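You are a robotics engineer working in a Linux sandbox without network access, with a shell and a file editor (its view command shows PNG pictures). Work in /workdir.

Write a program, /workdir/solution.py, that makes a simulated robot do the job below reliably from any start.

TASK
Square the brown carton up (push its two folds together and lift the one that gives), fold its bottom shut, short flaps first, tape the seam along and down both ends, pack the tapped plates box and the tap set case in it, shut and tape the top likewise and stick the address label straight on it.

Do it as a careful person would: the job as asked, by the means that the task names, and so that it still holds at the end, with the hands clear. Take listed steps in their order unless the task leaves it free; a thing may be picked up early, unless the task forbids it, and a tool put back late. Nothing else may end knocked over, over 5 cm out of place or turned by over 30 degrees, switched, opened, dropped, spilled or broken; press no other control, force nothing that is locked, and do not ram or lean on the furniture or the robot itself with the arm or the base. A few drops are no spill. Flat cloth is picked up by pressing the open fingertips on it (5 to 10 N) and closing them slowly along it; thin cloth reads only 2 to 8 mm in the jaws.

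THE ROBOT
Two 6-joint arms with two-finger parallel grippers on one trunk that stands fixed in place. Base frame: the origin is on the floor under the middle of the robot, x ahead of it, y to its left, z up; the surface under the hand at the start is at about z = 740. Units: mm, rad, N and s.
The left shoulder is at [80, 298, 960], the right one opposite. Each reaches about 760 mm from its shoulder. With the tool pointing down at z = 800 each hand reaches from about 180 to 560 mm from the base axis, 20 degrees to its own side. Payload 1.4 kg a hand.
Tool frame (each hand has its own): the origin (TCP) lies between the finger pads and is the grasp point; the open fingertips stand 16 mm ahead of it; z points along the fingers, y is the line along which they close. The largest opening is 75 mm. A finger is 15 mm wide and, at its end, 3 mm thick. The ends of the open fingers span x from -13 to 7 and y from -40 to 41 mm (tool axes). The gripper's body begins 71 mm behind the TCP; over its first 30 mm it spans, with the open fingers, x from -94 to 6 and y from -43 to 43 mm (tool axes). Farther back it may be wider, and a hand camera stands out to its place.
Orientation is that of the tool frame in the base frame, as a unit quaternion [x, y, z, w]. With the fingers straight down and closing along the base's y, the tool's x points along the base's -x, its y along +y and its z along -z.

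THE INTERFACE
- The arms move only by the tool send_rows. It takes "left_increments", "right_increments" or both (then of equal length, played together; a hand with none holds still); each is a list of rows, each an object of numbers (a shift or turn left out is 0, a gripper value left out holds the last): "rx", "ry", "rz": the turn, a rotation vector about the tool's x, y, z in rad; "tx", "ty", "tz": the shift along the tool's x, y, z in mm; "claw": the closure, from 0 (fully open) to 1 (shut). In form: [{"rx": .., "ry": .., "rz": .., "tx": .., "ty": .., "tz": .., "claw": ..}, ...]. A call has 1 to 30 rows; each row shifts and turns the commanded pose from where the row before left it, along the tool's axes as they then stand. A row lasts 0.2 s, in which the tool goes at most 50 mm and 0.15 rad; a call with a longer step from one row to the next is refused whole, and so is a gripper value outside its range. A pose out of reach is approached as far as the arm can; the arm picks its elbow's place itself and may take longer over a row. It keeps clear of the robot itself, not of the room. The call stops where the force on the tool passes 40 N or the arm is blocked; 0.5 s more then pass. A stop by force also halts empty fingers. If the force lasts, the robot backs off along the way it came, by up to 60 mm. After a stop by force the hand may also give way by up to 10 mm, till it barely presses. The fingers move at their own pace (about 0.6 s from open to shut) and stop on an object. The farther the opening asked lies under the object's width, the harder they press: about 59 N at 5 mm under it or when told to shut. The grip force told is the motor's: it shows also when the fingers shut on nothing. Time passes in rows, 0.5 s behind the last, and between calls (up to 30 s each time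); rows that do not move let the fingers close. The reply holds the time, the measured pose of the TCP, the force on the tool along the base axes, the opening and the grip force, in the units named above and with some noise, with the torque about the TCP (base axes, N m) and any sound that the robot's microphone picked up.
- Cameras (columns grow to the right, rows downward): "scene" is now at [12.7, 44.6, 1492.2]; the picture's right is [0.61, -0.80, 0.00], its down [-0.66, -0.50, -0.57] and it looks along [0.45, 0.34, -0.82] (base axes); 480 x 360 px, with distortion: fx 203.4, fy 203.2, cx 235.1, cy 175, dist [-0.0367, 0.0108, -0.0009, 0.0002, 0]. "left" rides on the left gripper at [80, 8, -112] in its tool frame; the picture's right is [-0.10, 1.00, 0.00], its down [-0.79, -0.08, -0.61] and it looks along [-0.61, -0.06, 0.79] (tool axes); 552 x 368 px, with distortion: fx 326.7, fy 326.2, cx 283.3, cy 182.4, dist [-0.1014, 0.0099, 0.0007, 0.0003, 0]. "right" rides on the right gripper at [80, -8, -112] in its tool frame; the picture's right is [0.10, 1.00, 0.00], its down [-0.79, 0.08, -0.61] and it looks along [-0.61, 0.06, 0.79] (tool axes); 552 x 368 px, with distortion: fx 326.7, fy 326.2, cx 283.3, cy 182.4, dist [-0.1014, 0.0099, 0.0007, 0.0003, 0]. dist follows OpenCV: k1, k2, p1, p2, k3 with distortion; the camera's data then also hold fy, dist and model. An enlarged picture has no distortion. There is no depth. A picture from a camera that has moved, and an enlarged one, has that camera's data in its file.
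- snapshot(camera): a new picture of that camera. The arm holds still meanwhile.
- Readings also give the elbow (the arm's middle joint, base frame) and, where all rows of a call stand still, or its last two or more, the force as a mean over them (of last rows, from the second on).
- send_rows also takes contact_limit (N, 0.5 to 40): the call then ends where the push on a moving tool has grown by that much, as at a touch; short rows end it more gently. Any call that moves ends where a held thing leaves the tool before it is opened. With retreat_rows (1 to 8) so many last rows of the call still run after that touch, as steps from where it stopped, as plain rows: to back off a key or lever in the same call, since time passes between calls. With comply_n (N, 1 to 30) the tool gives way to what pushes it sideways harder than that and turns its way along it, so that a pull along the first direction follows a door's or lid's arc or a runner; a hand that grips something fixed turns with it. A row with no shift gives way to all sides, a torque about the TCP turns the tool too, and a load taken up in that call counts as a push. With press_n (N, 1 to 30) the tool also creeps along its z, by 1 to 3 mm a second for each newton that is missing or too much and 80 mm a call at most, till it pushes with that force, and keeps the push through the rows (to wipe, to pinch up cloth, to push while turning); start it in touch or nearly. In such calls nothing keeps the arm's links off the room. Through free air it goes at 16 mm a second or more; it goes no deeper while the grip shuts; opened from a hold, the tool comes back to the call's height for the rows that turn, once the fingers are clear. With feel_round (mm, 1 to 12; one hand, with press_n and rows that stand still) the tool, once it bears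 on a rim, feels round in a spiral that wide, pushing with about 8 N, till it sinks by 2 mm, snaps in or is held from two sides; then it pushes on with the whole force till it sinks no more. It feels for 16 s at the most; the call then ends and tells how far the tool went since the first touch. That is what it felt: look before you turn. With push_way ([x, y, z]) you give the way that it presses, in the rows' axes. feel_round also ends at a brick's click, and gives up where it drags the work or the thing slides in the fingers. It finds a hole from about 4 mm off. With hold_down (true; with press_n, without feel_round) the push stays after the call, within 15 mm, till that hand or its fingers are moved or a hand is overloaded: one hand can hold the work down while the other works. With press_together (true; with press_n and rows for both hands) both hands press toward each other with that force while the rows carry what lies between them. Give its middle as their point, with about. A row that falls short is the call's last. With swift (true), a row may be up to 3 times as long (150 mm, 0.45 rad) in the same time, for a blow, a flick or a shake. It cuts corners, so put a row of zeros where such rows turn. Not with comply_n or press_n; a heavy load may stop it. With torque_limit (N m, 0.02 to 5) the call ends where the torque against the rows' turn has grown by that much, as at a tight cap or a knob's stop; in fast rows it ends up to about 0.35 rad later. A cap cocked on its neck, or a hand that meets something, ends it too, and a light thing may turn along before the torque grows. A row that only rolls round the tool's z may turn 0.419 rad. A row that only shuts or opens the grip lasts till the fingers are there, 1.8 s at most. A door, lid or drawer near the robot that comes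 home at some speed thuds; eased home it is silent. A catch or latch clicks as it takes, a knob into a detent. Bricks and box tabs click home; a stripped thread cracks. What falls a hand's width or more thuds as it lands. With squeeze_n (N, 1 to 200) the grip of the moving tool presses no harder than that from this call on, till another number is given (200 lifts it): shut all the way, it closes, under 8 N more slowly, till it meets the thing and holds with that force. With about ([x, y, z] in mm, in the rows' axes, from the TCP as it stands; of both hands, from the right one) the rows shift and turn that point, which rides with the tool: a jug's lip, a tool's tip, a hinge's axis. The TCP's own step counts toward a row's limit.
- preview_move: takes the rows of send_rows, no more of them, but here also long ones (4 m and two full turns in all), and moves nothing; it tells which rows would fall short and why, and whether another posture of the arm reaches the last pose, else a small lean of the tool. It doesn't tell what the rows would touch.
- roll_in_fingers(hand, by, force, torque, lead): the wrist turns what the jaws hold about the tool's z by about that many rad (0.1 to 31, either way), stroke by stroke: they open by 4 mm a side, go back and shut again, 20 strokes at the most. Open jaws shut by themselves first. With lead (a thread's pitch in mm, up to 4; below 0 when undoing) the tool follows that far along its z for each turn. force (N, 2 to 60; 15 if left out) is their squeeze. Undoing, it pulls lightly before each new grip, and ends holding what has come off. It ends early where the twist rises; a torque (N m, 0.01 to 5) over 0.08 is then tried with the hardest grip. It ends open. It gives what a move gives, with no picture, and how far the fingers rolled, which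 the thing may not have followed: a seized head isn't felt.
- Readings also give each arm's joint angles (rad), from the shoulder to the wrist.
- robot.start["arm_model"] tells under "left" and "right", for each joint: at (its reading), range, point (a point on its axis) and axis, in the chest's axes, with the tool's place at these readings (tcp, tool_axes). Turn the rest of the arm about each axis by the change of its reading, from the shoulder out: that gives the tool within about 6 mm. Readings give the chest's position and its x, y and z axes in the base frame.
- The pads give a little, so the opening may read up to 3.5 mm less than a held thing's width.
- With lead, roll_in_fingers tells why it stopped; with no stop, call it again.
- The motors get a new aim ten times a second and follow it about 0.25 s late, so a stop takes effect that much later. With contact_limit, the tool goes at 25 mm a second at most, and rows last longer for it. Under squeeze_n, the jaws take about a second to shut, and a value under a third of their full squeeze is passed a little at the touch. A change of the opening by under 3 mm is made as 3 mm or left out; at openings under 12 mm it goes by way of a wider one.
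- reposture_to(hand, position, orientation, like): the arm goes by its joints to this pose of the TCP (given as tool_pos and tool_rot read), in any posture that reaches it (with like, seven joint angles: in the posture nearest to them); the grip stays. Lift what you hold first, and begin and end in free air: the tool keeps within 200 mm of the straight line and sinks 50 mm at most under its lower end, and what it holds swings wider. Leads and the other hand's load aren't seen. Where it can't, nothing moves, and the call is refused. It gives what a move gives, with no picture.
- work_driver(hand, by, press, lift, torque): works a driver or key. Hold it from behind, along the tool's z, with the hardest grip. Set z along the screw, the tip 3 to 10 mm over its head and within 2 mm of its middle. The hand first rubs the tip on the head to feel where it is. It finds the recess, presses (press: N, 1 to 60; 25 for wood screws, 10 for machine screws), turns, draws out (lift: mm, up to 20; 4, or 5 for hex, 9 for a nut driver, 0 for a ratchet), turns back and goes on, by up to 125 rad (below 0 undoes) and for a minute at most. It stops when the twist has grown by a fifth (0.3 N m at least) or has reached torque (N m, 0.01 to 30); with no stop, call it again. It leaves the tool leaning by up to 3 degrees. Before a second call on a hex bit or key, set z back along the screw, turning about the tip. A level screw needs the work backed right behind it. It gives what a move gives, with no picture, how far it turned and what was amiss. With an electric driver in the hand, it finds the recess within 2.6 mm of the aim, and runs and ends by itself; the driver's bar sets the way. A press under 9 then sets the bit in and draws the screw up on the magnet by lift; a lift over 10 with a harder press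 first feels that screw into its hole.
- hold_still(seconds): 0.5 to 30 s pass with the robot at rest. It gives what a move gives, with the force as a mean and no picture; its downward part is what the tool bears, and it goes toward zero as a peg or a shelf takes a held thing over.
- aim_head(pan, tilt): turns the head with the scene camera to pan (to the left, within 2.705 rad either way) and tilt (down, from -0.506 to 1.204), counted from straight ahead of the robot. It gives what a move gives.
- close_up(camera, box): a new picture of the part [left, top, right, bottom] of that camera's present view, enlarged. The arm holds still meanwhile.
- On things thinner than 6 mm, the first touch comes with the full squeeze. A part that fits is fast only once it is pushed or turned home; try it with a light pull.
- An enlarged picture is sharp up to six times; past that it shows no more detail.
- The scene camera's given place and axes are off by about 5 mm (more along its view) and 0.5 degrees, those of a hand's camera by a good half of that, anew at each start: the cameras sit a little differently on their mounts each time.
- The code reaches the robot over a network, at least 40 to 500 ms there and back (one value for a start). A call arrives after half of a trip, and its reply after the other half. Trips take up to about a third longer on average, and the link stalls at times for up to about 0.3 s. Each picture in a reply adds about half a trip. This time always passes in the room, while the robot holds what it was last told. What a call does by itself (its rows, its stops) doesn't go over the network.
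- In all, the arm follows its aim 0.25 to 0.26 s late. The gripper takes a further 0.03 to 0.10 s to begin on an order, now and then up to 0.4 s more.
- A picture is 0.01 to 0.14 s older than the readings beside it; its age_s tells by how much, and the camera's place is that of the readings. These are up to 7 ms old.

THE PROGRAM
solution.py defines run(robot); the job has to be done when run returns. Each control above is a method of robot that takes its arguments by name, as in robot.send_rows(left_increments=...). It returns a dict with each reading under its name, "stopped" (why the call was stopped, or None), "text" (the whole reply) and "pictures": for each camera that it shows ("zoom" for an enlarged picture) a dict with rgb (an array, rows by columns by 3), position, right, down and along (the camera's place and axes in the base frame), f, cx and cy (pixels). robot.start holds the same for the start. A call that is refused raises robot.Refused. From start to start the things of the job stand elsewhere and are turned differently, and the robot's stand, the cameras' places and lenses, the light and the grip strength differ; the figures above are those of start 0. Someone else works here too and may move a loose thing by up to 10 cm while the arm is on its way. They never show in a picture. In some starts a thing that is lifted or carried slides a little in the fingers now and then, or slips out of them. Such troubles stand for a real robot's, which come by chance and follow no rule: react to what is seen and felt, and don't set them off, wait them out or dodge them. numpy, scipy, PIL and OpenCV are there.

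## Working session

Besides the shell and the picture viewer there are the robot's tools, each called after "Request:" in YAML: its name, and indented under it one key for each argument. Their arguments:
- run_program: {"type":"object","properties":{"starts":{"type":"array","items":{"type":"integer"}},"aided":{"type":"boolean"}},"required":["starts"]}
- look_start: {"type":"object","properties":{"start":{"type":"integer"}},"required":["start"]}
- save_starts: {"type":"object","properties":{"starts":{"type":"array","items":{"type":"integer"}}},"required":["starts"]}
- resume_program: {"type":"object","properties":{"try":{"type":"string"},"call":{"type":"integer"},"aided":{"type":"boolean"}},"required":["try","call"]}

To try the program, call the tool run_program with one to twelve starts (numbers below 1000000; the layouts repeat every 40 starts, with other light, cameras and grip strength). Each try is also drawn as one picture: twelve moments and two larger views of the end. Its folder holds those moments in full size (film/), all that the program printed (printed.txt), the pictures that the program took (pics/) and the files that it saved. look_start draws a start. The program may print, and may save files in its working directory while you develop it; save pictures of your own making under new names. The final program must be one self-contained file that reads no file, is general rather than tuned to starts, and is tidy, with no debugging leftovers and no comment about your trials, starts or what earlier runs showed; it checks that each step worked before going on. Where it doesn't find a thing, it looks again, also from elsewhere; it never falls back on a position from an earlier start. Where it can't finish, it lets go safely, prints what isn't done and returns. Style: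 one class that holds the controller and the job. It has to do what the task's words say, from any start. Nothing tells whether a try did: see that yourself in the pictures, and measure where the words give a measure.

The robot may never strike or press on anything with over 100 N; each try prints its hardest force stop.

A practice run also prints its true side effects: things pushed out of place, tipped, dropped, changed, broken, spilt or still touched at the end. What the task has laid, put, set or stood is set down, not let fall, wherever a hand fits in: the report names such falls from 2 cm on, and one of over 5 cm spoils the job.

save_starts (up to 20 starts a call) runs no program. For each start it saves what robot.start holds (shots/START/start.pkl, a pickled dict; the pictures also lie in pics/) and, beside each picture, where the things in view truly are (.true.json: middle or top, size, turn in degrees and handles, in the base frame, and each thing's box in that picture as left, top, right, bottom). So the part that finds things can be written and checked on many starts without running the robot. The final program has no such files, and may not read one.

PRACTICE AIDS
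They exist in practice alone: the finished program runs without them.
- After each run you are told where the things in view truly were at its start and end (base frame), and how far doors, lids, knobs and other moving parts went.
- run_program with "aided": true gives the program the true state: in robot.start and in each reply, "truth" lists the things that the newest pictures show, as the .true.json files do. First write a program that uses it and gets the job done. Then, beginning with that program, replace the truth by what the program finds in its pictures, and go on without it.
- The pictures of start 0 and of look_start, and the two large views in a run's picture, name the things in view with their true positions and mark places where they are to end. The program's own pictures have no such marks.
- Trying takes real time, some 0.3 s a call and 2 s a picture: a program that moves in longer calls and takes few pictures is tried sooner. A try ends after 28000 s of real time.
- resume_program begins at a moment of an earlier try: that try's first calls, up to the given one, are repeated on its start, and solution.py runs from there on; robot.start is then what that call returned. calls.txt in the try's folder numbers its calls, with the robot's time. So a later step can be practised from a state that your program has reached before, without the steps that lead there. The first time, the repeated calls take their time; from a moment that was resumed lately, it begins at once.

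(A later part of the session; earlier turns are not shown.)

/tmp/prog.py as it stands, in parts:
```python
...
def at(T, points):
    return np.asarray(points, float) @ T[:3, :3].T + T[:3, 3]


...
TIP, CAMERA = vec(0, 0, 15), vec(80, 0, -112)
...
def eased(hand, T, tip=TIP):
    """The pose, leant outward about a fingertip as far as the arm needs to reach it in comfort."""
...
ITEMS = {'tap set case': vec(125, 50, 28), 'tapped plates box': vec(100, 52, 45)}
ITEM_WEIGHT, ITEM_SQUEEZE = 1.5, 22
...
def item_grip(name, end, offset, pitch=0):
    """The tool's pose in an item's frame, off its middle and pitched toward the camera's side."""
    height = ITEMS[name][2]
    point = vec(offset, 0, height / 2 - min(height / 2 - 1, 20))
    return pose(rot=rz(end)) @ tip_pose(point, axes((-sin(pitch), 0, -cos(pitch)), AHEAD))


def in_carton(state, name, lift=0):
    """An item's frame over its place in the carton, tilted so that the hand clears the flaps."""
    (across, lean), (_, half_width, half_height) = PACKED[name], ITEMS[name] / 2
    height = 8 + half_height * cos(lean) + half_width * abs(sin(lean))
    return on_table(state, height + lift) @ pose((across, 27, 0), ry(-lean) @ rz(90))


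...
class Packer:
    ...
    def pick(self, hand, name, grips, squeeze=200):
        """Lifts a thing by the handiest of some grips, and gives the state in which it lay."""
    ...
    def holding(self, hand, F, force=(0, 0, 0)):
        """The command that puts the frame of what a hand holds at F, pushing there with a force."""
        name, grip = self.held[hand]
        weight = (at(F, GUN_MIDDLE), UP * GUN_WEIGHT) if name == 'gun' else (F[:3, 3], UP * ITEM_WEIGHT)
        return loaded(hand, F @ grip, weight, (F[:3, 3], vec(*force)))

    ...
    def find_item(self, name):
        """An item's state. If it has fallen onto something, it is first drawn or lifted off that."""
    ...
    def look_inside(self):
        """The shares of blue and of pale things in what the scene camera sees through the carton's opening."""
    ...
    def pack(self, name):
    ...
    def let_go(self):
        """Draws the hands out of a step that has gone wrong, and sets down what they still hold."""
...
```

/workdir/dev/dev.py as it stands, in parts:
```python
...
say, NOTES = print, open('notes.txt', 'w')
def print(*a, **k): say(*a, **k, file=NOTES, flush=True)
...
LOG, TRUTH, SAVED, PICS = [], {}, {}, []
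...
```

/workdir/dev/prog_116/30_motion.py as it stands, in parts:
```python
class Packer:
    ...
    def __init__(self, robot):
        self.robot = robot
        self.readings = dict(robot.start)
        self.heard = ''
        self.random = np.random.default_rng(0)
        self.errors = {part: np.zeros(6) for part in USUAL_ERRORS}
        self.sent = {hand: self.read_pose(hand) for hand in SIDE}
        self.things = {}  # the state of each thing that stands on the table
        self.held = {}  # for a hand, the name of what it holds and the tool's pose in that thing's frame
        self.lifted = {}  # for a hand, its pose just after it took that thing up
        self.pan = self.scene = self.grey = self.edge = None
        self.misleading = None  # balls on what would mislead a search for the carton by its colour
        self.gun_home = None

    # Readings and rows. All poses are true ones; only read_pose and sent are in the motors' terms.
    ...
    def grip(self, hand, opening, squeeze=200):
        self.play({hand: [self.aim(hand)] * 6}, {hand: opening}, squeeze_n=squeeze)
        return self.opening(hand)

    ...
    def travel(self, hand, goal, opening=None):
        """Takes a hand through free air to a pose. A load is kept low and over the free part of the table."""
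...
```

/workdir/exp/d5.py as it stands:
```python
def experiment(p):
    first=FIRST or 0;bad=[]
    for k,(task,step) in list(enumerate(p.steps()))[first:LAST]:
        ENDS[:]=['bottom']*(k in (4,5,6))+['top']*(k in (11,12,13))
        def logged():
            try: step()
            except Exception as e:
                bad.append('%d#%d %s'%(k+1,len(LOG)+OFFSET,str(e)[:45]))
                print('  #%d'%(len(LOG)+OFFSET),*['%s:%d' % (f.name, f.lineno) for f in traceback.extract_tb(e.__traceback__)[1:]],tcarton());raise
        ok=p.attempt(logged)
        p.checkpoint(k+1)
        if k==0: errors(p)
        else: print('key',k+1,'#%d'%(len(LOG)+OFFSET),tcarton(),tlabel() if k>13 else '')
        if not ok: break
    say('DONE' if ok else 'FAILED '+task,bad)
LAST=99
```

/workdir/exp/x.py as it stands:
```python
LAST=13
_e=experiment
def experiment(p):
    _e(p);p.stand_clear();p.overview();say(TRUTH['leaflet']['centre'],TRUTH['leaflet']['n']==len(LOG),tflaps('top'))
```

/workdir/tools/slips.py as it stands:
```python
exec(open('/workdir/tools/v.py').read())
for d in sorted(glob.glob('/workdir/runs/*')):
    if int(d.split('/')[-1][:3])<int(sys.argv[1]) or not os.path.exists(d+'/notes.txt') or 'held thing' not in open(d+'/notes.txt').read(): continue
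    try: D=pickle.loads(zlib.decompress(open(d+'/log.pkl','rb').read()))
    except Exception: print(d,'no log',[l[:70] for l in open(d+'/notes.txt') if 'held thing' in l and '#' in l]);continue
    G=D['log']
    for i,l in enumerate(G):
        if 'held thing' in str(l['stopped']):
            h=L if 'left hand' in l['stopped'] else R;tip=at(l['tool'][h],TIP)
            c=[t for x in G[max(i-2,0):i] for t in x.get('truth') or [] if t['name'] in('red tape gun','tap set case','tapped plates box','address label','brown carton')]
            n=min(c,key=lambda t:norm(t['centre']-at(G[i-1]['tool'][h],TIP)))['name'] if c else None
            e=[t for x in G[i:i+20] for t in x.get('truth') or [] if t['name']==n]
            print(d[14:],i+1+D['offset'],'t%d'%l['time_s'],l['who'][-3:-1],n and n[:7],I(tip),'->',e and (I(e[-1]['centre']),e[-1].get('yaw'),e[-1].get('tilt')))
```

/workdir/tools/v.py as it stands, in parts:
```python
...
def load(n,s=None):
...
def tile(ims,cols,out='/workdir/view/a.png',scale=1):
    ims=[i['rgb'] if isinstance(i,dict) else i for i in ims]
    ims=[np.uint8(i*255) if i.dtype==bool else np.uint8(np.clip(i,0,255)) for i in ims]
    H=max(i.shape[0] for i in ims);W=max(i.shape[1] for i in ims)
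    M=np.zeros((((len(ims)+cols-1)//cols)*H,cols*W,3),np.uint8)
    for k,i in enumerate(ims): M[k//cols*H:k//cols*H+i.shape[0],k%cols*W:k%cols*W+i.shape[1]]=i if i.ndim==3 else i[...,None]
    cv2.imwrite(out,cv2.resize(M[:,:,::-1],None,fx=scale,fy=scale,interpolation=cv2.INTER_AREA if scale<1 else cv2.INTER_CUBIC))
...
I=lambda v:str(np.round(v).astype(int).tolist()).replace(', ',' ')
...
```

```bash
cd /workdir && python3 - <<'E'
def sub(f,a,b):
    s=open(f).read();assert s.count(a)==1,(f,a);open(f,'w').write(s.replace(a,b))
sub('prog/30_motion.py',"        self.gun_home = None\n","        self.contents = None  # how the carton looked inside before the present item\n        self.gun_home = None\n")
E
cat > exp/d22.py <<'E'

_e=experiment
def experiment(p):
    name=list(ITEMS)[K]
    if K: p.pack(list(ITEMS)[0])
    p.contents=p.look_inside();p.find_item(name)
    grips=[item_grip(name,end,15) for end in (0,180)]
    p.pick(L,name,grips,ITEM_SQUEEZE);p.held[L]=name,grips[0]
    p.travel(L,eased(L,p.holding(L,in_carton(p.things['carton'],name,180)@OFF)))
    p.grip(L,75);del p.held[L];p.let_go()
    say(p.contents*100,p.look_inside()*100)
    globals()['FIRST']=9+K
    _e(p)
    for n in ITEMS: say(TRUTH[n]['centre'],TRUTH[n]['yaw'],TRUTH[n]['tilt'])
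E
echo "K=0;OFF=pose((-15,35,0),rz(-25));LAST=14" > exp/x.py; ./build -r 116_start156 9 exp/d5.py exp/d22.py exp/x.py
```

```text
resume 116_start156 486
```

Request:
resume_program:
  try: "116_start156"
  call: 486
  aided: true

```text
start 156: the program ran to its end; ended at 1173 s after 190 calls; force stops 0; side effects: taps case was dropped, not set down; picture: runs/118_start156/film.png
truly, at the start (base frame, mm): brown carton middle [362.0, -10.0, 742.0], turned -90.0 degrees; tapped plates box middle [354.0, 155.0, 762.0], turned -3.0 degrees; brown carton inside top [322.0, -10.0, 813.0], turned -90.0 degrees; tap set case middle [403.0, 334.0, 754.0], turned 130.0 degrees; address label middle [522.0, 240.0, 815.0], turned -90.0 degrees; brown carton left bottom flap middle [285.0, 20.0, 748.0], turned to 0.0 degrees (shut 90.0, open 0.0); brown carton front bottom flap middle [281.0, -10.0, 742.0], turned to 0.0 degrees (shut 90.0, open 0.0); brown carton left wall middle [362.0, 20.0, 748.0], turned to 2.0 degrees (shut 90.0, open 0.0); brown carton back bottom flap middle [281.0, -150.0, 751.0], turned to 0.0 degrees (shut 90.0, open 0.0); brown carton back wall middle [362.0, -150.0, 751.0], turned to 178.0 degrees (shut 90.0, open 0.0); brown carton left top flap middle [439.0, 20.0, 748.0], turned to 0.0 degrees (shut 90.0, open 0.0); brown carton front top flap middle [443.0, -10.0, 742.0], turned to 0.0 degrees (shut 90.0, open 0.0); brown carton back top flap middle [443.0, -150.0, 751.0], turned to 0.0 degrees (shut 90.0, open 0.0); label feeder middle [548.0, 240.0, 777.0], turned -90.0 degrees; leaflet middle [641.0, -80.0, 873.0], turned -90.0 degrees; knurled thumb nut middle [113.0, 558.0, 773.0], turned 0.0 degrees
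truly, at the end (base frame, mm): brown carton middle [430.0, 21.0, 787.0], turned -36.0 degrees; tapped plates box middle [352.0, -46.0, 780.0], turned -36.0 degrees; address label middle [522.0, 240.0, 815.0], turned -90.0 degrees
truly, parts that move: brown carton left bottom flap turns from 90 (shut) to 0 (open) degrees: 0 at the start, -1.8 to 100.6 on the way, 89.7 at the end; brown carton front bottom flap turns from 90 (shut) to 0 (open) degrees: 0 at the start, 0 to 90.4 on the way, 90 at the end; brown carton left wall turns from 90 (shut) to 0 (open) degrees: 2 at the start, 2 to 135 on the way, 88.4 at the end; brown carton back bottom flap turns from 90 (shut) to 0 (open) degrees: 0 at the start, 0 to 90.4 on the way, 90 at the end; brown carton back wall turns from 90 (shut) to 0 (open) degrees: 178 at the start, 45 to 178 on the way, 91.6 at the end; brown carton left top flap turns from 90 (shut) to 0 (open) degrees: 0 at the start, -0.5 to 97.9 on the way, 90 at the end; brown carton front top flap turns from 90 (shut) to 0 (open) degrees: 0 at the start, -0.8 to 90.4 on the way, 90.3 at the end; brown carton back top flap turns from 90 (shut) to 0 (open) degrees: 0 at the start, -2.7 to 90.4 on the way, 90.3 at the end
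[0.  0.5] [6.5 9.6]
DONE ['11#531 stopped in row 4 (left hand): the held thing ']
[388.0, 1.0, 761.0] 145.0 0
[352.0, -46.0, 780.0] -36.0 33
```

```bash
cd /workdir; ./build exp/d5.py && cp -r prog dev/prog_119 && awk 'length>125' /tmp/prog.py | head
```

```text
(no output)
```

Request:
run_program:
  starts: [138,139,140,141,142,144,145,146,147,148,149,183]
  aided: true

```text
start 138: the program ran to its end; ended at 2095 s after 1920 calls; force stops 0; side effects: none; picture: runs/119_start138/film.png
truly, at the start (base frame, mm): brown carton middle [454.0, -47.0, 742.0], turned -74.0 degrees; tapped plates box middle [501.0, 128.0, 762.0], turned 142.0 degrees; brown carton inside top [416.0, -58.0, 813.0], turned -74.0 degrees; tap set case middle [524.0, 285.0, 754.0], turned 80.0 degrees; address label middle [630.0, 168.0, 815.0], turned -78.0 degrees; brown carton left bottom flap middle [372.0, -39.0, 748.0], turned to 0.0 degrees (shut 90.0, open 0.0); brown carton front bottom flap middle [376.0, -69.0, 742.0], turned to 0.0 degrees (shut 90.0, open 0.0); brown carton left wall middle [446.0, -18.0, 748.0], turned to 2.0 degrees (shut 90.0, open 0.0); brown carton back bottom flap middle [415.0, -204.0, 751.0], turned to 0.0 degrees (shut 90.0, open 0.0); brown carton back wall middle [493.0, -181.0, 751.0], turned to 178.0 degrees (shut 90.0, open 0.0); brown carton left top flap middle [520.0, 4.0, 748.0], turned to 0.0 degrees (shut 90.0, open 0.0); brown carton front top flap middle [533.0, -24.0, 742.0], turned to 0.0 degrees (shut 90.0, open 0.0); brown carton back top flap middle [571.0, -159.0, 751.0], turned to 0.0 degrees (shut 90.0, open 0.0); label feeder middle [656.0, 173.0, 777.0], turned -78.0 degrees; red tape gun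 middle [472.0, -411.0, 769.0], turned 13.0 degrees; leaflet middle [741.0, -130.0, 873.0], turned -90.0 degrees
truly, at the end (base frame, mm): brown carton middle [445.0, 22.0, 787.0], turned -37.0 degrees; tapped plates box middle [367.0, -48.0, 769.0], turned 143.0 degrees; address label middle [417.0, -15.0, 835.0], turned -126.0 degrees
truly, parts that move: brown carton left bottom flap turns from 90 (shut) to 0 (open) degrees: 0 at the start, -1.1 to 100.2 on the way, 89.7 at the end; brown carton front bottom flap turns from 90 (shut) to 0 (open) degrees: 0 at the start, 0 to 90.4 on the way, 90 at the end; brown carton left wall turns from 90 (shut) to 0 (open) degrees: 2 at the start, 2 to 135 on the way, 87.4 at the end; brown carton back bottom flap turns from 90 (shut) to 0 (open) degrees: 0 at the start, 0 to 90.4 on the way, 90 at the end; brown carton back wall turns from 90 (shut) to 0 (open) degrees: 178 at the start, 45 to 178 on the way, 92.6 at the end; brown carton left top flap turns from 90 (shut) to 0 (open) degrees: 0 at the start, -0.5 to 96.8 on the way, 90 at the end; brown carton front top flap turns from 90 (shut) to 0 (open) degrees: 0 at the start, -0.8 to 90.4 on the way, 90.3 at the end; brown carton back top flap turns from 90 (shut) to 0 (open) degrees: 0 at the start, -0.8 to 90.4 on the way, 90.3 at the end
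FAILED put the tape gun back ['14#650 stopped in row 6 (right hand): the held thing', '17#903 the gun does not come to lie right', '17#1081 the gun does not come to lie right', '17#1275 the gun does not come to lie right', '17#1469 the gun does not come to lie right', '17#1679 the gun does not come to lie right', '17#1905 the gun does not come to lie right']

start 139: the program ran to its end; ended at 1507 s after 725 calls; force stops 0; side effects: none; picture: runs/119_start139/film.png
truly, at the start (base frame, mm): brown carton middle [412.0, -10.0, 742.0], turned -90.0 degrees; tapped plates box middle [283.0, 189.0, 762.0], turned 40.0 degrees; brown carton inside top [372.0, -10.0, 813.0], turned -90.0 degrees; tap set case middle [418.0, 320.0, 754.0], turned 0.0 degrees; address label middle [572.0, 240.0, 815.0], turned -90.0 degrees; brown carton left bottom flap middle [335.0, 20.0, 748.0], turned to 0.0 degrees (shut 90.0, open 0.0); brown carton front bottom flap middle [331.0, -10.0, 742.0], turned to 0.0 degrees (shut 90.0, open 0.0); brown carton back bottom flap middle [331.0, -150.0, 751.0], turned to 0.0 degrees (shut 90.0, open 0.0); brown carton left wall middle [412.0, 20.0, 748.0], turned to 2.0 degrees (shut 90.0, open 0.0); brown carton back wall middle [412.0, -150.0, 751.0], turned to 178.0 degrees (shut 90.0, open 0.0); label feeder middle [598.0, 240.0, 777.0], turned -90.0 degrees; brown carton left top flap middle [489.0, 20.0, 748.0], turned to 0.0 degrees (shut 90.0, open 0.0); brown carton front top flap middle [493.0, -10.0, 742.0], turned to 0.0 degrees (shut 90.0, open 0.0); brown carton back top flap middle [493.0, -150.0, 751.0], turned to 0.0 degrees (shut 90.0, open 0.0); knurled thumb nut middle [163.0, 558.0,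 773.0], turned 0.0 degrees; thick washer middle [103.0, 501.0, 774.0], turned 0.0 degrees
truly, at the end (base frame, mm): brown carton middle [451.0, 24.0, 787.0], turned -34.0 degrees; tapped plates box middle [375.0, -51.0, 769.0], turned -36.0 degrees; address label middle [425.0, -14.0, 836.0], turned -124.0 degrees
truly, parts that move: brown carton left bottom flap turns from 90 (shut) to 0 (open) degrees: 0 at the start, -1.8 to 99.6 on the way, 89.7 at the end; brown carton front bottom flap turns from 90 (shut) to 0 (open) degrees: 0 at the start, 0 to 90.4 on the way, 90 at the end; brown carton back bottom flap turns from 90 (shut) to 0 (open) degrees: 0 at the start, 0 to 90.4 on the way, 90 at the end; brown carton left wall turns from 90 (shut) to 0 (open) degrees: 2 at the start, 2 to 135 on the way, 88 at the end; brown carton back wall turns from 90 (shut) to 0 (open) degrees: 178 at the start, 45 to 178 on the way, 92 at the end; brown carton left top flap turns from 90 (shut) to 0 (open) degrees: 0 at the start, -0.1 to 99 on the way, 90 at the end; brown carton front top flap turns from 90 (shut) to 0 (open) degrees: 0 at the start, -1 to 90.4 on the way, 90.3 at the end; brown carton back top flap turns from 90 (shut) to 0 (open) degrees: 0 at the start, -1.8 to 90.4 on the way, 90.3 at the end
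DONE []

start 140: the program ran to its end; ended at 1385 s after 714 calls; force stops 0; side effects: none; picture: runs/119_start140/film.png
truly, at the start (base frame, mm): brown carton middle [452.0, -61.0, 742.0], turned -113.0 degrees; tapped plates box middle [380.0, 312.0, 762.0], turned -20.0 degrees; brown carton inside top [416.0, -46.0, 813.0], turned -113.0 degrees; tap set case middle [488.0, 255.0, 754.0], turned 99.0 degrees; address label middle [650.0, 207.0, 815.0], turned -67.0 degrees; brown carton back bottom flap middle [322.0, -158.0, 751.0], turned to 0.0 degrees (shut 90.0, open 0.0); brown carton front bottom flap middle [377.0, -29.0, 742.0], turned to 0.0 degrees (shut 90.0, open 0.0); brown carton left bottom flap middle [393.0, -3.0, 748.0], turned to 0.0 degrees (shut 90.0, open 0.0); brown carton back wall middle [397.0, -190.0, 751.0], turned to 178.0 degrees (shut 90.0, open 0.0); brown carton left wall middle [464.0, -34.0, 748.0], turned to 2.0 degrees (shut 90.0, open 0.0); brown carton back top flap middle [472.0, -222.0, 751.0], turned to 0.0 degrees (shut 90.0, open 0.0); brown carton left top flap middle [535.0, -64.0, 748.0], turned to 0.0 degrees (shut 90.0, open 0.0); brown carton front top flap middle [527.0, -93.0, 742.0], turned to 0.0 degrees (shut 90.0, open 0.0); label feeder middle [674.0, 217.0, 777.0], turned -67.0 degrees; knurled thumb nut middle [153.0, 508.0, 773.0], turned 0.0 degrees
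truly, at the end (base frame, mm): brown carton middle [445.0, 15.0, 787.0], turned -36.0 degrees; tapped plates box middle [366.0, -55.0, 769.0], turned -38.0 degrees; address label middle [416.0, -24.0, 835.0], turned -126.0 degrees
truly, parts that move: brown carton back bottom flap turns from 90 (shut) to 0 (open) degrees: 0 at the start, -0.1 to 90.4 on the way, 90 at the end; brown carton front bottom flap turns from 90 (shut) to 0 (open) degrees: 0 at the start, 0 to 90.4 on the way, 90 at the end; brown carton left bottom flap turns from 90 (shut) to 0 (open) degrees: 0 at the start, -1.2 to 99.8 on the way, 89.7 at the end; brown carton back wall turns from 90 (shut) to 0 (open) degrees: 178 at the start, 45 to 178 on the way, 91 at the end; brown carton left wall turns from 90 (shut) to 0 (open) degrees: 2 at the start, 2 to 135 on the way, 89 at the end; brown carton back top flap turns from 90 (shut) to 0 (open) degrees: 0 at the start, -1.8 to 90.4 on the way, 90.2 at the end; brown carton left top flap turns from 90 (shut) to 0 (open) degrees: 0 at the start, -0.2 to 97.4 on the way, 90 at the end; brown carton front top flap turns from 90 (shut) to 0 (open) degrees: 0 at the start, -1 to 90.4 on the way, 90.3 at the end
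DONE []

start 141: the program ran to its end; ended at 1356 s after 726 calls; force stops 0; side effects: none; picture: runs/119_start141/film.png
truly, at the start (base frame, mm): brown carton middle [380.0, -31.0, 742.0], turned -81.0 degrees; tapped plates box middle [284.0, 189.0, 762.0], turned -28.0 degrees; brown carton inside top [341.0, -37.0, 813.0], turned -81.0 degrees; tap set case middle [412.0, 193.0, 754.0], turned 74.0 degrees; address label middle [557.0, 304.0, 815.0], turned -57.0 degrees; brown carton front bottom flap middle [299.0, -43.0, 742.0], turned to 0.0 degrees (shut 90.0, open 0.0); brown carton left bottom flap middle [299.0, -13.0, 748.0], turned to 0.0 degrees (shut 90.0, open 0.0); brown carton left wall middle [375.0, -1.0, 748.0], turned to 2.0 degrees (shut 90.0, open 0.0); brown carton back bottom flap middle [320.0, -181.0, 751.0], turned to 0.0 degrees (shut 90.0, open 0.0); brown carton back wall middle [401.0, -169.0, 751.0], turned to 178.0 degrees (shut 90.0, open 0.0); brown carton left top flap middle [452.0, 11.0, 748.0], turned to 0.0 degrees (shut 90.0, open 0.0); brown carton front top flap middle [460.0, -19.0, 742.0], turned to 0.0 degrees (shut 90.0, open 0.0); brown carton back top flap middle [481.0, -157.0, 751.0], turned to 0.0 degrees (shut 90.0, open 0.0); red tape gun middle [477.0, -358.0, 769.0], turned 8.0 degrees; thick washer middle [213.0, 501.0, 774.0], turned 0.0 degrees; leaflet middle [715.0, -3.0, 873.0], turned -87.0 degrees
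truly, at the end (base frame, mm): brown carton middle [443.0, 27.0, 787.0], turned -35.0 degrees; tapped plates box middle [359.0, -41.0, 769.0], turned -36.0 degrees; address label middle [418.0, -13.0, 835.0], turned -125.0 degrees
truly, parts that move: brown carton front bottom flap turns from 90 (shut) to 0 (open) degrees: 0 at the start, 0 to 90.4 on the way, 90 at the end; brown carton left bottom flap turns from 90 (shut) to 0 (open) degrees: 0 at the start, -1.6 to 100.9 on the way, 89.7 at the end; brown carton left wall turns from 90 (shut) to 0 (open) degrees: 2 at the start, 2 to 135 on the way, 87.9 at the end; brown carton back bottom flap turns from 90 (shut) to 0 (open) degrees: 0 at the start, -0.8 to 90.4 on the way, 90 at the end; brown carton back wall turns from 90 (shut) to 0 (open) degrees: 178 at the start, 45 to 178 on the way, 92.1 at the end; brown carton left top flap turns from 90 (shut) to 0 (open) degrees: 0 at the start, -0.1 to 97.4 on the way, 90 at the end; brown carton front top flap turns from 90 (shut) to 0 (open) degrees: 0 at the start, -0.4 to 90.4 on the way, 90.3 at the end; brown carton back top flap turns from 90 (shut) to 0 (open) degrees: 0 at the start, -0.2 to 90.4 on the way, 90.2 at the end
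DONE []

start 142: the program ran to its end; ended at 1331 s after 775 calls; force stops 1, the hardest at 40 N; side effects: none; picture: runs/119_start142/film.png
truly, at the start (base frame, mm): brown carton middle [462.0, -60.0, 742.0], turned -90.0 degrees; tapped plates box middle [335.0, 202.0, 762.0], turned -166.0 degrees; brown carton inside top [422.0, -60.0, 813.0], turned -90.0 degrees; tap set case middle [482.0, 277.0, 754.0], turned -57.0 degrees; address label middle [622.0, 190.0, 815.0], turned -90.0 degrees; brown carton back bottom flap middle [381.0, -200.0, 751.0], turned to 0.0 degrees (shut 90.0, open 0.0); brown carton front bottom flap middle [381.0, -60.0, 742.0], turned to 0.0 degrees (shut 90.0, open 0.0); brown carton left bottom flap middle [385.0, -30.0, 748.0], turned to 0.0 degrees (shut 90.0, open 0.0); brown carton back wall middle [462.0, -200.0, 751.0], turned to 178.0 degrees (shut 90.0, open 0.0); brown carton left wall middle [462.0, -30.0, 748.0], turned to 2.0 degrees (shut 90.0, open 0.0); brown carton back top flap middle [543.0, -200.0, 751.0], turned to 0.0 degrees (shut 90.0, open 0.0); brown carton front top flap middle [543.0, -60.0, 742.0], turned to 0.0 degrees (shut 90.0, open 0.0); brown carton left top flap middle [539.0, -30.0, 748.0], turned to 0.0 degrees (shut 90.0, open 0.0); thick washer middle [213.0, 451.0, 774.0], turned 0.0 degrees; knurled thumb nut middle [213.0, 508.0, 773.0], turned 0.0 degrees; red tape gun middle [501.0, -426.0, 769.0], turned 10.0 degrees
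truly, at the end (base frame, mm): brown carton middle [443.0, 25.0, 787.0], turned -35.0 degrees; tapped plates box middle [364.0, -47.0, 769.0], turned 144.0 degrees; address label middle [416.0, -14.0, 835.0], turned -125.0 degrees
truly, parts that move: brown carton back bottom flap turns from 90 (shut) to 0 (open) degrees: 0 at the start, 0 to 90.4 on the way, 90 at the end; brown carton front bottom flap turns from 90 (shut) to 0 (open) degrees: 0 at the start, 0 to 90.4 on the way, 90 at the end; brown carton left bottom flap turns from 90 (shut) to 0 (open) degrees: 0 at the start, -0.7 to 100.9 on the way, 89.7 at the end; brown carton back wall turns from 90 (shut) to 0 (open) degrees: 178 at the start, 45 to 178 on the way, 92.3 at the end; brown carton left wall turns from 90 (shut) to 0 (open) degrees: 2 at the start, 2 to 135 on the way, 87.7 at the end; brown carton back top flap turns from 90 (shut) to 0 (open) degrees: 0 at the start, -1.3 to 90.4 on the way, 90.2 at the end; brown carton front top flap turns from 90 (shut) to 0 (open) degrees: 0 at the start, -1 to 90.4 on the way, 90.3 at the end; brown carton left top flap turns from 90 (shut) to 0 (open) degrees: 0 at the start, -0.1 to 99.4 on the way, 90 at the end
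DONE ['11#502 stopped in row 8 (left hand): the force on th', '17#739 stopped in row 3 (right hand): the held thing']

start 144: the program ran to its end; ended at 2632 s after 1227 calls; force stops 0; side effects: none; picture: runs/119_start144/film.png
truly, at the start (base frame, mm): brown carton middle [426.0, 21.0, 742.0], turned -85.0 degrees; tapped plates box middle [397.0, 213.0, 762.0], turned -55.0 degrees; brown carton inside top [387.0, 17.0, 813.0], turned -85.0 degrees; tap set case middle [535.0, 334.0, 754.0], turned 124.0 degrees; address label middle [676.0, 302.0, 815.0], turned -67.0 degrees; brown carton front bottom flap middle [345.0, 14.0, 742.0], turned to 0.0 degrees (shut 90.0, open 0.0); brown carton back bottom flap middle [357.0, -126.0, 751.0], turned to 0.0 degrees (shut 90.0, open 0.0); brown carton left bottom flap middle [346.0, 44.0, 748.0], turned to 0.0 degrees (shut 90.0, open 0.0); brown carton back wall middle [438.0, -118.0, 751.0], turned to 178.0 degrees (shut 90.0, open 0.0); brown carton left wall middle [423.0, 51.0, 748.0], turned to 2.0 degrees (shut 90.0, open 0.0); brown carton left top flap middle [501.0, 58.0, 748.0], turned to 0.0 degrees (shut 90.0, open 0.0); brown carton front top flap middle [507.0, 28.0, 742.0], turned to 0.0 degrees (shut 90.0, open 0.0); brown carton back top flap middle [519.0, -111.0, 751.0], turned to 0.0 degrees (shut 90.0, open 0.0); thick washer middle [263.0, 501.0, 774.0], turned 0.0 degrees; knurled thumb nut middle [263.0, 558.0, 773.0], turned 0.0 degrees; jig parts board middle [233.0, 615.0, 759.0], turned 0.0 degrees
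truly, at the end (base frame, mm): brown carton middle [457.0, 25.0, 787.0], turned -34.0 degrees; tapped plates box middle [386.0, -52.0, 769.0], turned -34.0 degrees; address label middle [433.0, -14.0, 835.0], turned -124.0 degrees
truly, parts that move: brown carton front bottom flap turns from 90 (shut) to 0 (open) degrees: 0 at the start, 0 to 90.5 on the way, 90 at the end; brown carton back bottom flap turns from 90 (shut) to 0 (open) degrees: 0 at the start, 0 to 90.4 on the way, 90 at the end; brown carton left bottom flap turns from 90 (shut) to 0 (open) degrees: 0 at the start, -2.2 to 100 on the way, 89.7 at the end; brown carton back wall turns from 90 (shut) to 0 (open) degrees: 178 at the start, 45 to 178 on the way, 92.8 at the end; brown carton left wall turns from 90 (shut) to 0 (open) degrees: 2 at the start, 2 to 135 on the way, 87.2 at the end; brown carton left top flap turns from 90 (shut) to 0 (open) degrees: 0 at the start, -0.5 to 97.9 on the way, 90 at the end; brown carton front top flap turns from 90 (shut) to 0 (open) degrees: 0 at the start, -1.5 to 90.4 on the way, 90.3 at the end; brown carton back top flap turns from 90 (shut) to 0 (open) degrees: 0 at the start, -0.8 to 90.5 on the way, 90.2 at the end
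DONE ['14#759 the tape has a gap', '14#928 the tape has a gap', '14#1094 the tape has a gap']

start 145: the program ran to its end; ended at 1316 s after 724 calls; force stops 0; side effects: none; picture: runs/119_start145/film.png
truly, at the start (base frame, mm): brown carton middle [496.0, -64.0, 742.0], turned -78.0 degrees; tapped plates box middle [435.0, 148.0, 762.0], turned 23.0 degrees; brown carton inside top [457.0, -72.0, 813.0], turned -78.0 degrees; tap set case middle [572.0, 143.0, 754.0], turned 63.0 degrees; address label middle [675.0, 213.0, 815.0], turned -92.0 degrees; brown carton front bottom flap middle [416.0, -80.0, 742.0], turned to 0.0 degrees (shut 90.0, open 0.0); brown carton left bottom flap middle [414.0, -50.0, 748.0], turned to 0.0 degrees (shut 90.0, open 0.0); brown carton back bottom flap middle [444.0, -217.0, 751.0], turned to 0.0 degrees (shut 90.0, open 0.0); brown carton left wall middle [490.0, -35.0, 748.0], turned to 2.0 degrees (shut 90.0, open 0.0); brown carton back wall middle [524.0, -201.0, 751.0], turned to 178.0 degrees (shut 90.0, open 0.0); thick washer middle [263.0, 451.0, 774.0], turned 0.0 degrees; brown carton left top flap middle [566.0, -19.0, 748.0], turned to 0.0 degrees (shut 90.0, open 0.0); brown carton front top flap middle [576.0, -48.0, 742.0], turned to 0.0 degrees (shut 90.0, open 0.0); brown carton back top flap middle [604.0, -185.0, 751.0], turned to 0.0 degrees (shut 90.0, open 0.0); label feeder middle [701.0, 212.0, 777.0], turned -92.0 degrees; jig parts board middle [233.0, 565.0, 759.0], turned 0.0 degrees
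truly, at the end (base frame, mm): brown carton middle [441.0, 21.0, 787.0], turned -35.0 degrees; tapped plates box middle [368.0, -50.0, 769.0], turned -32.0 degrees; address label middle [415.0, -17.0, 835.0], turned -124.0 degrees
truly, parts that move: brown carton front bottom flap turns from 90 (shut) to 0 (open) degrees: 0 at the start, 0 to 90.4 on the way, 90 at the end; brown carton left bottom flap turns from 90 (shut) to 0 (open) degrees: 0 at the start, -0.7 to 102 on the way, 89.7 at the end; brown carton back bottom flap turns from 90 (shut) to 0 (open) degrees: 0 at the start, 0 to 90.4 on the way, 90 at the end; brown carton left wall turns from 90 (shut) to 0 (open) degrees: 2 at the start, 2 to 135 on the way, 87.3 at the end; brown carton back wall turns from 90 (shut) to 0 (open) degrees: 178 at the start, 45 to 178 on the way, 92.7 at the end; brown carton left top flap turns from 90 (shut) to 0 (open) degrees: 0 at the start, -0.4 to 98.4 on the way, 90 at the end; brown carton front top flap turns from 90 (shut) to 0 (open) degrees: 0 at the start, -2 to 90.4 on the way, 90.3 at the end; brown carton back top flap turns from 90 (shut) to 0 (open) degrees: 0 at the start, -0.7 to 90.4 on the way, 90.2 at the end
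DONE []

start 146: the program ran to its end; ended at 1376 s after 743 calls; force stops 0; side effects: none; picture: runs/119_start146/film.png
truly, at the start (base frame, mm): brown carton middle [483.0, -60.0, 742.0], turned -91.0 degrees; tapped plates box middle [348.0, 145.0, 762.0], turned 64.0 degrees; brown carton inside top [443.0, -59.0, 813.0], turned -91.0 degrees; tap set case middle [500.0, 261.0, 754.0], turned 3.0 degrees; address label middle [622.0, 190.0, 815.0], turned -90.0 degrees; brown carton front bottom flap middle [401.0, -59.0, 742.0], turned to 0.0 degrees (shut 90.0, open 0.0); brown carton left bottom flap middle [406.0, -29.0, 748.0], turned to 0.0 degrees (shut 90.0, open 0.0); brown carton back bottom flap middle [400.0, -199.0, 751.0], turned to 0.0 degrees (shut 90.0, open 0.0); brown carton left wall middle [483.0, -30.0, 748.0], turned to 2.0 degrees (shut 90.0, open 0.0); brown carton back wall middle [481.0, -200.0, 751.0], turned to 178.0 degrees (shut 90.0, open 0.0); thick washer middle [213.0, 451.0, 774.0], turned 0.0 degrees; brown carton left top flap middle [561.0, -31.0, 748.0], turned to 0.0 degrees (shut 90.0, open 0.0); brown carton front top flap middle [564.0, -61.0, 742.0], turned to 0.0 degrees (shut 90.0, open 0.0); brown carton back top flap middle [562.0, -201.0, 751.0], turned to 0.0 degrees (shut 90.0, open 0.0); label feeder middle [648.0, 190.0, 777.0], turned -90.0 degrees
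truly, at the end (base frame, mm): brown carton middle [453.0, 18.0, 787.0], turned -37.0 degrees; tapped plates box middle [375.0, -51.0, 769.0], turned 145.0 degrees; address label middle [425.0, -20.0, 835.0], turned -127.0 degrees
truly, parts that move: brown carton front bottom flap turns from 90 (shut) to 0 (open) degrees: 0 at the start, 0 to 90.4 on the way, 90 at the end; brown carton left bottom flap turns from 90 (shut) to 0 (open) degrees: 0 at the start, -1.1 to 100.5 on the way, 89.7 at the end; brown carton back bottom flap turns from 90 (shut) to 0 (open) degrees: 0 at the start, -0.2 to 90.4 on the way, 90 at the end; brown carton left wall turns from 90 (shut) to 0 (open) degrees: 2 at the start, 2 to 135 on the way, 88.1 at the end; brown carton back wall turns from 90 (shut) to 0 (open) degrees: 178 at the start, 45 to 178 on the way, 91.9 at the end; brown carton left top flap turns from 90 (shut) to 0 (open) degrees: 0 at the start, -0.2 to 97.6 on the way, 90 at the end; brown carton front top flap turns from 90 (shut) to 0 (open) degrees: 0 at the start, -0.7 to 90.4 on the way, 90.3 at the end; brown carton back top flap turns from 90 (shut) to 0 (open) degrees: 0 at the start, -0.6 to 90.4 on the way, 90.3 at the end
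DONE []

start 147: the program ran to its end; ended at 1393 s after 720 calls; force stops 0; side effects: none; picture: runs/119_start147/film.png
truly, at the start (base frame, mm): brown carton middle [393.0, 29.0, 742.0], turned -82.0 degrees; tapped plates box middle [382.0, 244.0, 762.0], turned 88.0 degrees; brown carton inside top [354.0, 24.0, 813.0], turned -82.0 degrees; tap set case middle [536.0, 288.0, 754.0], turned 84.0 degrees; address label middle [640.0, 290.0, 815.0], turned -104.0 degrees; brown carton back bottom flap middle [332.0, -120.0, 751.0], turned to 0.0 degrees (shut 90.0, open 0.0); brown carton front bottom flap middle [312.0, 18.0, 742.0], turned to 0.0 degrees (shut 90.0, open 0.0); brown carton left bottom flap middle [312.0, 48.0, 748.0], turned to 0.0 degrees (shut 90.0, open 0.0); brown carton back wall middle [412.0, -109.0, 751.0], turned to 178.0 degrees (shut 90.0, open 0.0); brown carton left wall middle [389.0, 59.0, 748.0], turned to 2.0 degrees (shut 90.0, open 0.0); brown carton back top flap middle [493.0, -98.0, 751.0], turned to 0.0 degrees (shut 90.0, open 0.0); brown carton front top flap middle [474.0, 40.0, 742.0], turned to 0.0 degrees (shut 90.0, open 0.0); brown carton left top flap middle [466.0, 70.0, 748.0], turned to 0.0 degrees (shut 90.0, open 0.0); label feeder middle [665.0, 284.0, 777.0], turned -104.0 degrees; jig parts board middle [183.0, 665.0, 759.0], turned 0.0 degrees; red tape gun middle [513.0, -330.0, 769.0], turned 11.0 degrees
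truly, at the end (base frame, mm): brown carton middle [453.0, 20.0, 787.0], turned -36.0 degrees; tapped plates box middle [377.0, -53.0, 769.0], turned 147.0 degrees; address label middle [426.0, -21.0, 835.0], turned -125.0 degrees
truly, parts that move: brown carton back bottom flap turns from 90 (shut) to 0 (open) degrees: 0 at the start, 0 to 90.4 on the way, 90 at the end; brown carton front bottom flap turns from 90 (shut) to 0 (open) degrees: 0 at the start, 0 to 90.4 on the way, 90 at the end; brown carton left bottom flap turns from 90 (shut) to 0 (open) degrees: 0 at the start, -2.4 to 99.4 on the way, 89.7 at the end; brown carton back wall turns from 90 (shut) to 0 (open) degrees: 178 at the start, 45 to 178 on the way, 92.5 at the end; brown carton left wall turns from 90 (shut) to 0 (open) degrees: 2 at the start, 2 to 135 on the way, 87.5 at the end; brown carton back top flap turns from 90 (shut) to 0 (open) degrees: 0 at the start, -0.4 to 90.4 on the way, 90.2 at the end; brown carton front top flap turns from 90 (shut) to 0 (open) degrees: 0 at the start, 0 to 90.4 on the way, 90.3 at the end; brown carton left top flap turns from 90 (shut) to 0 (open) degrees: 0 at the start, -0.3 to 97.6 on the way, 90 at the end
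DONE []

start 148: the program ran to its end; ended at 1332 s after 701 calls; force stops 0; side effects: none; picture: runs/119_start148/film.png
truly, at the start (base frame, mm): brown carton middle [389.0, -7.0, 742.0], turned -94.0 degrees; tapped plates box middle [379.0, 233.0, 762.0], turned 95.0 degrees; brown carton inside top [349.0, -4.0, 813.0], turned -94.0 degrees; tap set case middle [517.0, 210.0, 754.0], turned -99.0 degrees; address label middle [647.0, 280.0, 815.0], turned -90.0 degrees; brown carton left bottom flap middle [313.0, 28.0, 748.0], turned to 0.0 degrees (shut 90.0, open 0.0); brown carton front bottom flap middle [307.0, -1.0, 742.0], turned to 0.0 degrees (shut 90.0, open 0.0); brown carton back bottom flap middle [298.0, -141.0, 751.0], turned to 0.0 degrees (shut 90.0, open 0.0); brown carton left wall middle [391.0, 23.0, 748.0], turned to 2.0 degrees (shut 90.0, open 0.0); brown carton back wall middle [379.0, -147.0, 751.0], turned to 178.0 degrees (shut 90.0, open 0.0); brown carton left top flap middle [468.0, 18.0, 748.0], turned to 0.0 degrees (shut 90.0, open 0.0); brown carton front top flap middle [470.0, -13.0, 742.0], turned to 0.0 degrees (shut 90.0, open 0.0); brown carton back top flap middle [460.0, -152.0, 751.0], turned to 0.0 degrees (shut 90.0, open 0.0); thick washer middle [213.0, 501.0, 774.0], turned 0.0 degrees; leaflet middle [695.0, -34.0, 873.0], turned -87.0 degrees
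truly, at the end (base frame, mm): brown carton middle [443.0, 25.0, 787.0], turned -34.0 degrees; tapped plates box middle [366.0, -49.0, 769.0], turned -34.0 degrees; address label middle [419.0, -14.0, 835.0], turned -124.0 degrees
truly, parts that move: brown carton left bottom flap turns from 90 (shut) to 0 (open) degrees: 0 at the start, -1.6 to 100.6 on the way, 89.7 at the end; brown carton front bottom flap turns from 90 (shut) to 0 (open) degrees: 0 at the start, 0 to 90.4 on the way, 90 at the end; brown carton back bottom flap turns from 90 (shut) to 0 (open) degrees: 0 at the start, 0 to 90.4 on the way, 90 at the end; brown carton left wall turns from 90 (shut) to 0 (open) degrees: 2 at the start, 2 to 135 on the way, 87.3 at the end; brown carton back wall turns from 90 (shut) to 0 (open) degrees: 178 at the start, 45 to 178 on the way, 92.7 at the end; brown carton left top flap turns from 90 (shut) to 0 (open) degrees: 0 at the start, -0.4 to 99.2 on the way, 90 at the end; brown carton front top flap turns from 90 (shut) to 0 (open) degrees: 0 at the start, -0.6 to 90.4 on the way, 90.3 at the end; brown carton back top flap turns from 90 (shut) to 0 (open) degrees: 0 at the start, -0.5 to 90.4 on the way, 90.2 at the end
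DONE []

start 149: the program ran to its end; ended at 1314 s after 703 calls; force stops 0; side effects: none; picture: runs/119_start149/film.png
truly, at the start (base frame, mm): brown carton middle [494.0, -92.0, 742.0], turned -105.0 degrees; tapped plates box middle [445.0, 120.0, 762.0], turned -26.0 degrees; brown carton inside top [456.0, -81.0, 813.0], turned -105.0 degrees; tap set case middle [450.0, 320.0, 754.0], turned -38.0 degrees; address label middle [619.0, 197.0, 815.0], turned -75.0 degrees; knurled thumb nut middle [213.0, 508.0, 773.0], turned 0.0 degrees; thick washer middle [213.0, 451.0, 774.0], turned 0.0 degrees; brown carton back bottom flap middle [379.0, -205.0, 751.0], turned to 0.0 degrees (shut 90.0, open 0.0); brown carton front bottom flap middle [415.0, -70.0, 742.0], turned to 0.0 degrees (shut 90.0, open 0.0); drill bush middle [213.0, 565.0, 759.0], turned 0.0 degrees; brown carton left bottom flap middle [427.0, -42.0, 748.0], turned to 0.0 degrees (shut 90.0, open 0.0); jig parts board middle [183.0, 565.0, 759.0], turned 0.0 degrees; brown carton back wall middle [458.0, -227.0, 751.0], turned to 178.0 degrees (shut 90.0, open 0.0); brown carton left wall middle [502.0, -62.0, 748.0], turned to 2.0 degrees (shut 90.0, open 0.0); brown carton back top flap middle [536.0, -248.0, 751.0], turned to 0.0 degrees (shut 90.0, open 0.0); brown carton front top flap middle [572.0, -113.0, 742.0], turned to 0.0 degrees (shut 90.0, open 0.0)
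truly, at the end (base frame, mm): brown carton middle [454.0, 25.0, 787.0], turned -34.0 degrees; tapped plates box middle [380.0, -48.0, 769.0], turned -36.0 degrees; address label middle [428.0, -15.0, 835.0], turned -124.0 degrees
truly, parts that move: brown carton back bottom flap turns from 90 (shut) to 0 (open) degrees: 0 at the start, 0 to 90.4 on the way, 90 at the end; brown carton front bottom flap turns from 90 (shut) to 0 (open) degrees: 0 at the start, 0 to 90.4 on the way, 90 at the end; brown carton left bottom flap turns from 90 (shut) to 0 (open) degrees: 0 at the start, -1 to 100.9 on the way, 89.7 at the end; brown carton back wall turns from 90 (shut) to 0 (open) degrees: 178 at the start, 45 to 178 on the way, 92.7 at the end; brown carton left wall turns from 90 (shut) to 0 (open) degrees: 2 at the start, 2 to 135 on the way, 87.3 at the end; brown carton back top flap turns from 90 (shut) to 0 (open) degrees: 0 at the start, -0.3 to 90.4 on the way, 90.2 at the end; brown carton front top flap turns from 90 (shut) to 0 (open) degrees: 0 at the start, -0.9 to 90.4 on the way, 90.3 at the end; brown carton left top flap turns from 90 (shut) to 0 (open) degrees: 0 at the start, -0.4 to 98.3 on the way, 90 at the end
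DONE []

start 183: the program ran to its end; ended at 1284 s after 710 calls; force stops 0; side effects: none; picture: runs/119_start183/film.png
truly, at the start (base frame, mm): brown carton middle [416.0, -8.0, 742.0], turned -99.0 degrees; tapped plates box middle [298.0, 342.0, 762.0], turned 5.0 degrees; brown carton inside top [377.0, -2.0, 813.0], turned -99.0 degrees; tap set case middle [380.0, 219.0, 754.0], turned -82.0 degrees; address label middle [537.0, 281.0, 815.0], turned -82.0 degrees; brown carton back bottom flap middle [313.0, -133.0, 751.0], turned to 0.0 degrees (shut 90.0, open 0.0); brown carton front bottom flap middle [336.0, 5.0, 742.0], turned to 0.0 degrees (shut 90.0, open 0.0); brown carton left bottom flap middle [345.0, 34.0, 748.0], turned to 0.0 degrees (shut 90.0, open 0.0); brown carton back wall middle [394.0, -147.0, 751.0], turned to 178.0 degrees (shut 90.0, open 0.0); brown carton left wall middle [421.0, 21.0, 748.0], turned to 2.0 degrees (shut 90.0, open 0.0); label feeder middle [562.0, 285.0, 777.0], turned -82.0 degrees; brown carton back top flap middle [474.0, -160.0, 751.0], turned to 0.0 degrees (shut 90.0, open 0.0); brown carton front top flap middle [496.0, -21.0, 742.0], turned to 0.0 degrees (shut 90.0, open 0.0); brown carton left top flap middle [497.0, 9.0, 748.0], turned to 0.0 degrees (shut 90.0, open 0.0); red tape gun middle [373.0, -349.0, 769.0], turned 5.0 degrees; leaflet middle [641.0, -80.0, 873.0], turned -90.0 degrees
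truly, at the end (base frame, mm): brown carton middle [438.0, 22.0, 787.0], turned -36.0 degrees; tapped plates box middle [362.0, -50.0, 769.0], turned -33.0 degrees; address label middle [411.0, -18.0, 835.0], turned -125.0 degrees
truly, parts that move: brown carton back bottom flap turns from 90 (shut) to 0 (open) degrees: 0 at the start, 0 to 90.4 on the way, 90 at the end; brown carton front bottom flap turns from 90 (shut) to 0 (open) degrees: 0 at the start, 0 to 90.4 on the way, 90 at the end; brown carton left bottom flap turns from 90 (shut) to 0 (open) degrees: 0 at the start, -2 to 101.3 on the way, 89.7 at the end; brown carton back wall turns from 90 (shut) to 0 (open) degrees: 178 at the start, 45 to 178 on the way, 92.7 at the end; brown carton left wall turns from 90 (shut) to 0 (open) degrees: 2 at the start, 2 to 135 on the way, 87.3 at the end; brown carton back top flap turns from 90 (shut) to 0 (open) degrees: 0 at the start, -0.9 to 90.4 on the way, 90.3 at the end; brown carton front top flap turns from 90 (shut) to 0 (open) degrees: 0 at the start, -0.6 to 90.4 on the way, 90.3 at the end; brown carton left top flap turns from 90 (shut) to 0 (open) degrees: 0 at the start, -0.2 to 98.7 on the way, 90 at the end
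DONE []
```

```bash
cd /workdir; cat > /tmp/a.py <<'E'
exec(open('tools/v.py').read())
D=load(119,138);G=D['log'];print({k:v[0] for k,v in D['saved'].items() if k in(13,14,16)})
n=0
for i,l in enumerate(G[:905]):
    if i>645 and ('turn_gun_over' in l['who'] or 'drag' in l['who'][-2:-1] and 'travel' in l['who']) and l['control']=='send_rows':
        t={t['name']:t for t in l.get('truth') or []}.get('red tape gun');n+=1
        if n<24: print(i+1,l['who'][-2:],I(at(l['tool'][R],TIP)),I(l['right_wrist_force']),l['right_opening'],l['right_grip_force'],t and (I(t['centre']),t['yaw'],t['tilt']))
E
python3 /tmp/a.py; python3 tools/slips.py 119
```

```text
{13: 594, 14: 665, 16: 705}
119_start138 650 t1157 ['tape', 'put'] red tap [525 -294 990] -> ('[692 -445 789]', 139.0, 90)
119_start142 739 t1278 ['return_gun', 'pick'] red tap [372 -437 794] -> ('[396 -376 769]', 53.0, 0)
```

```bash
cd /workdir && cat > /tmp/b.py <<'E'
exec(open('tools/v.py').read())
D=load(119,144);G=D['log'];print({k:v[0] for k,v in D['saved'].items() if k in(6,7,13,14)})
Q=[q for q in D['pics'] if q['n']>D['saved'][13][0] and 'taped' in G[q['n']-1]['who'][-4:]]
print([(q['n'],q['camera']) for q in Q])
tile(Q[1:9],4,scale=.6)
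E
python3 /tmp/b.py
```

```text
{6: 332, 7: 419, 13: 596, 14: 1163}
[(603, 'scene'), (659, 'scene'), (712, 'scene'), (772, 'scene'), (825, 'scene'), (878, 'scene'), (941, 'scene'), (995, 'scene'), (1048, 'scene'), (1107, 'scene'), (1161, 'scene'), (1163, 'right')]
```

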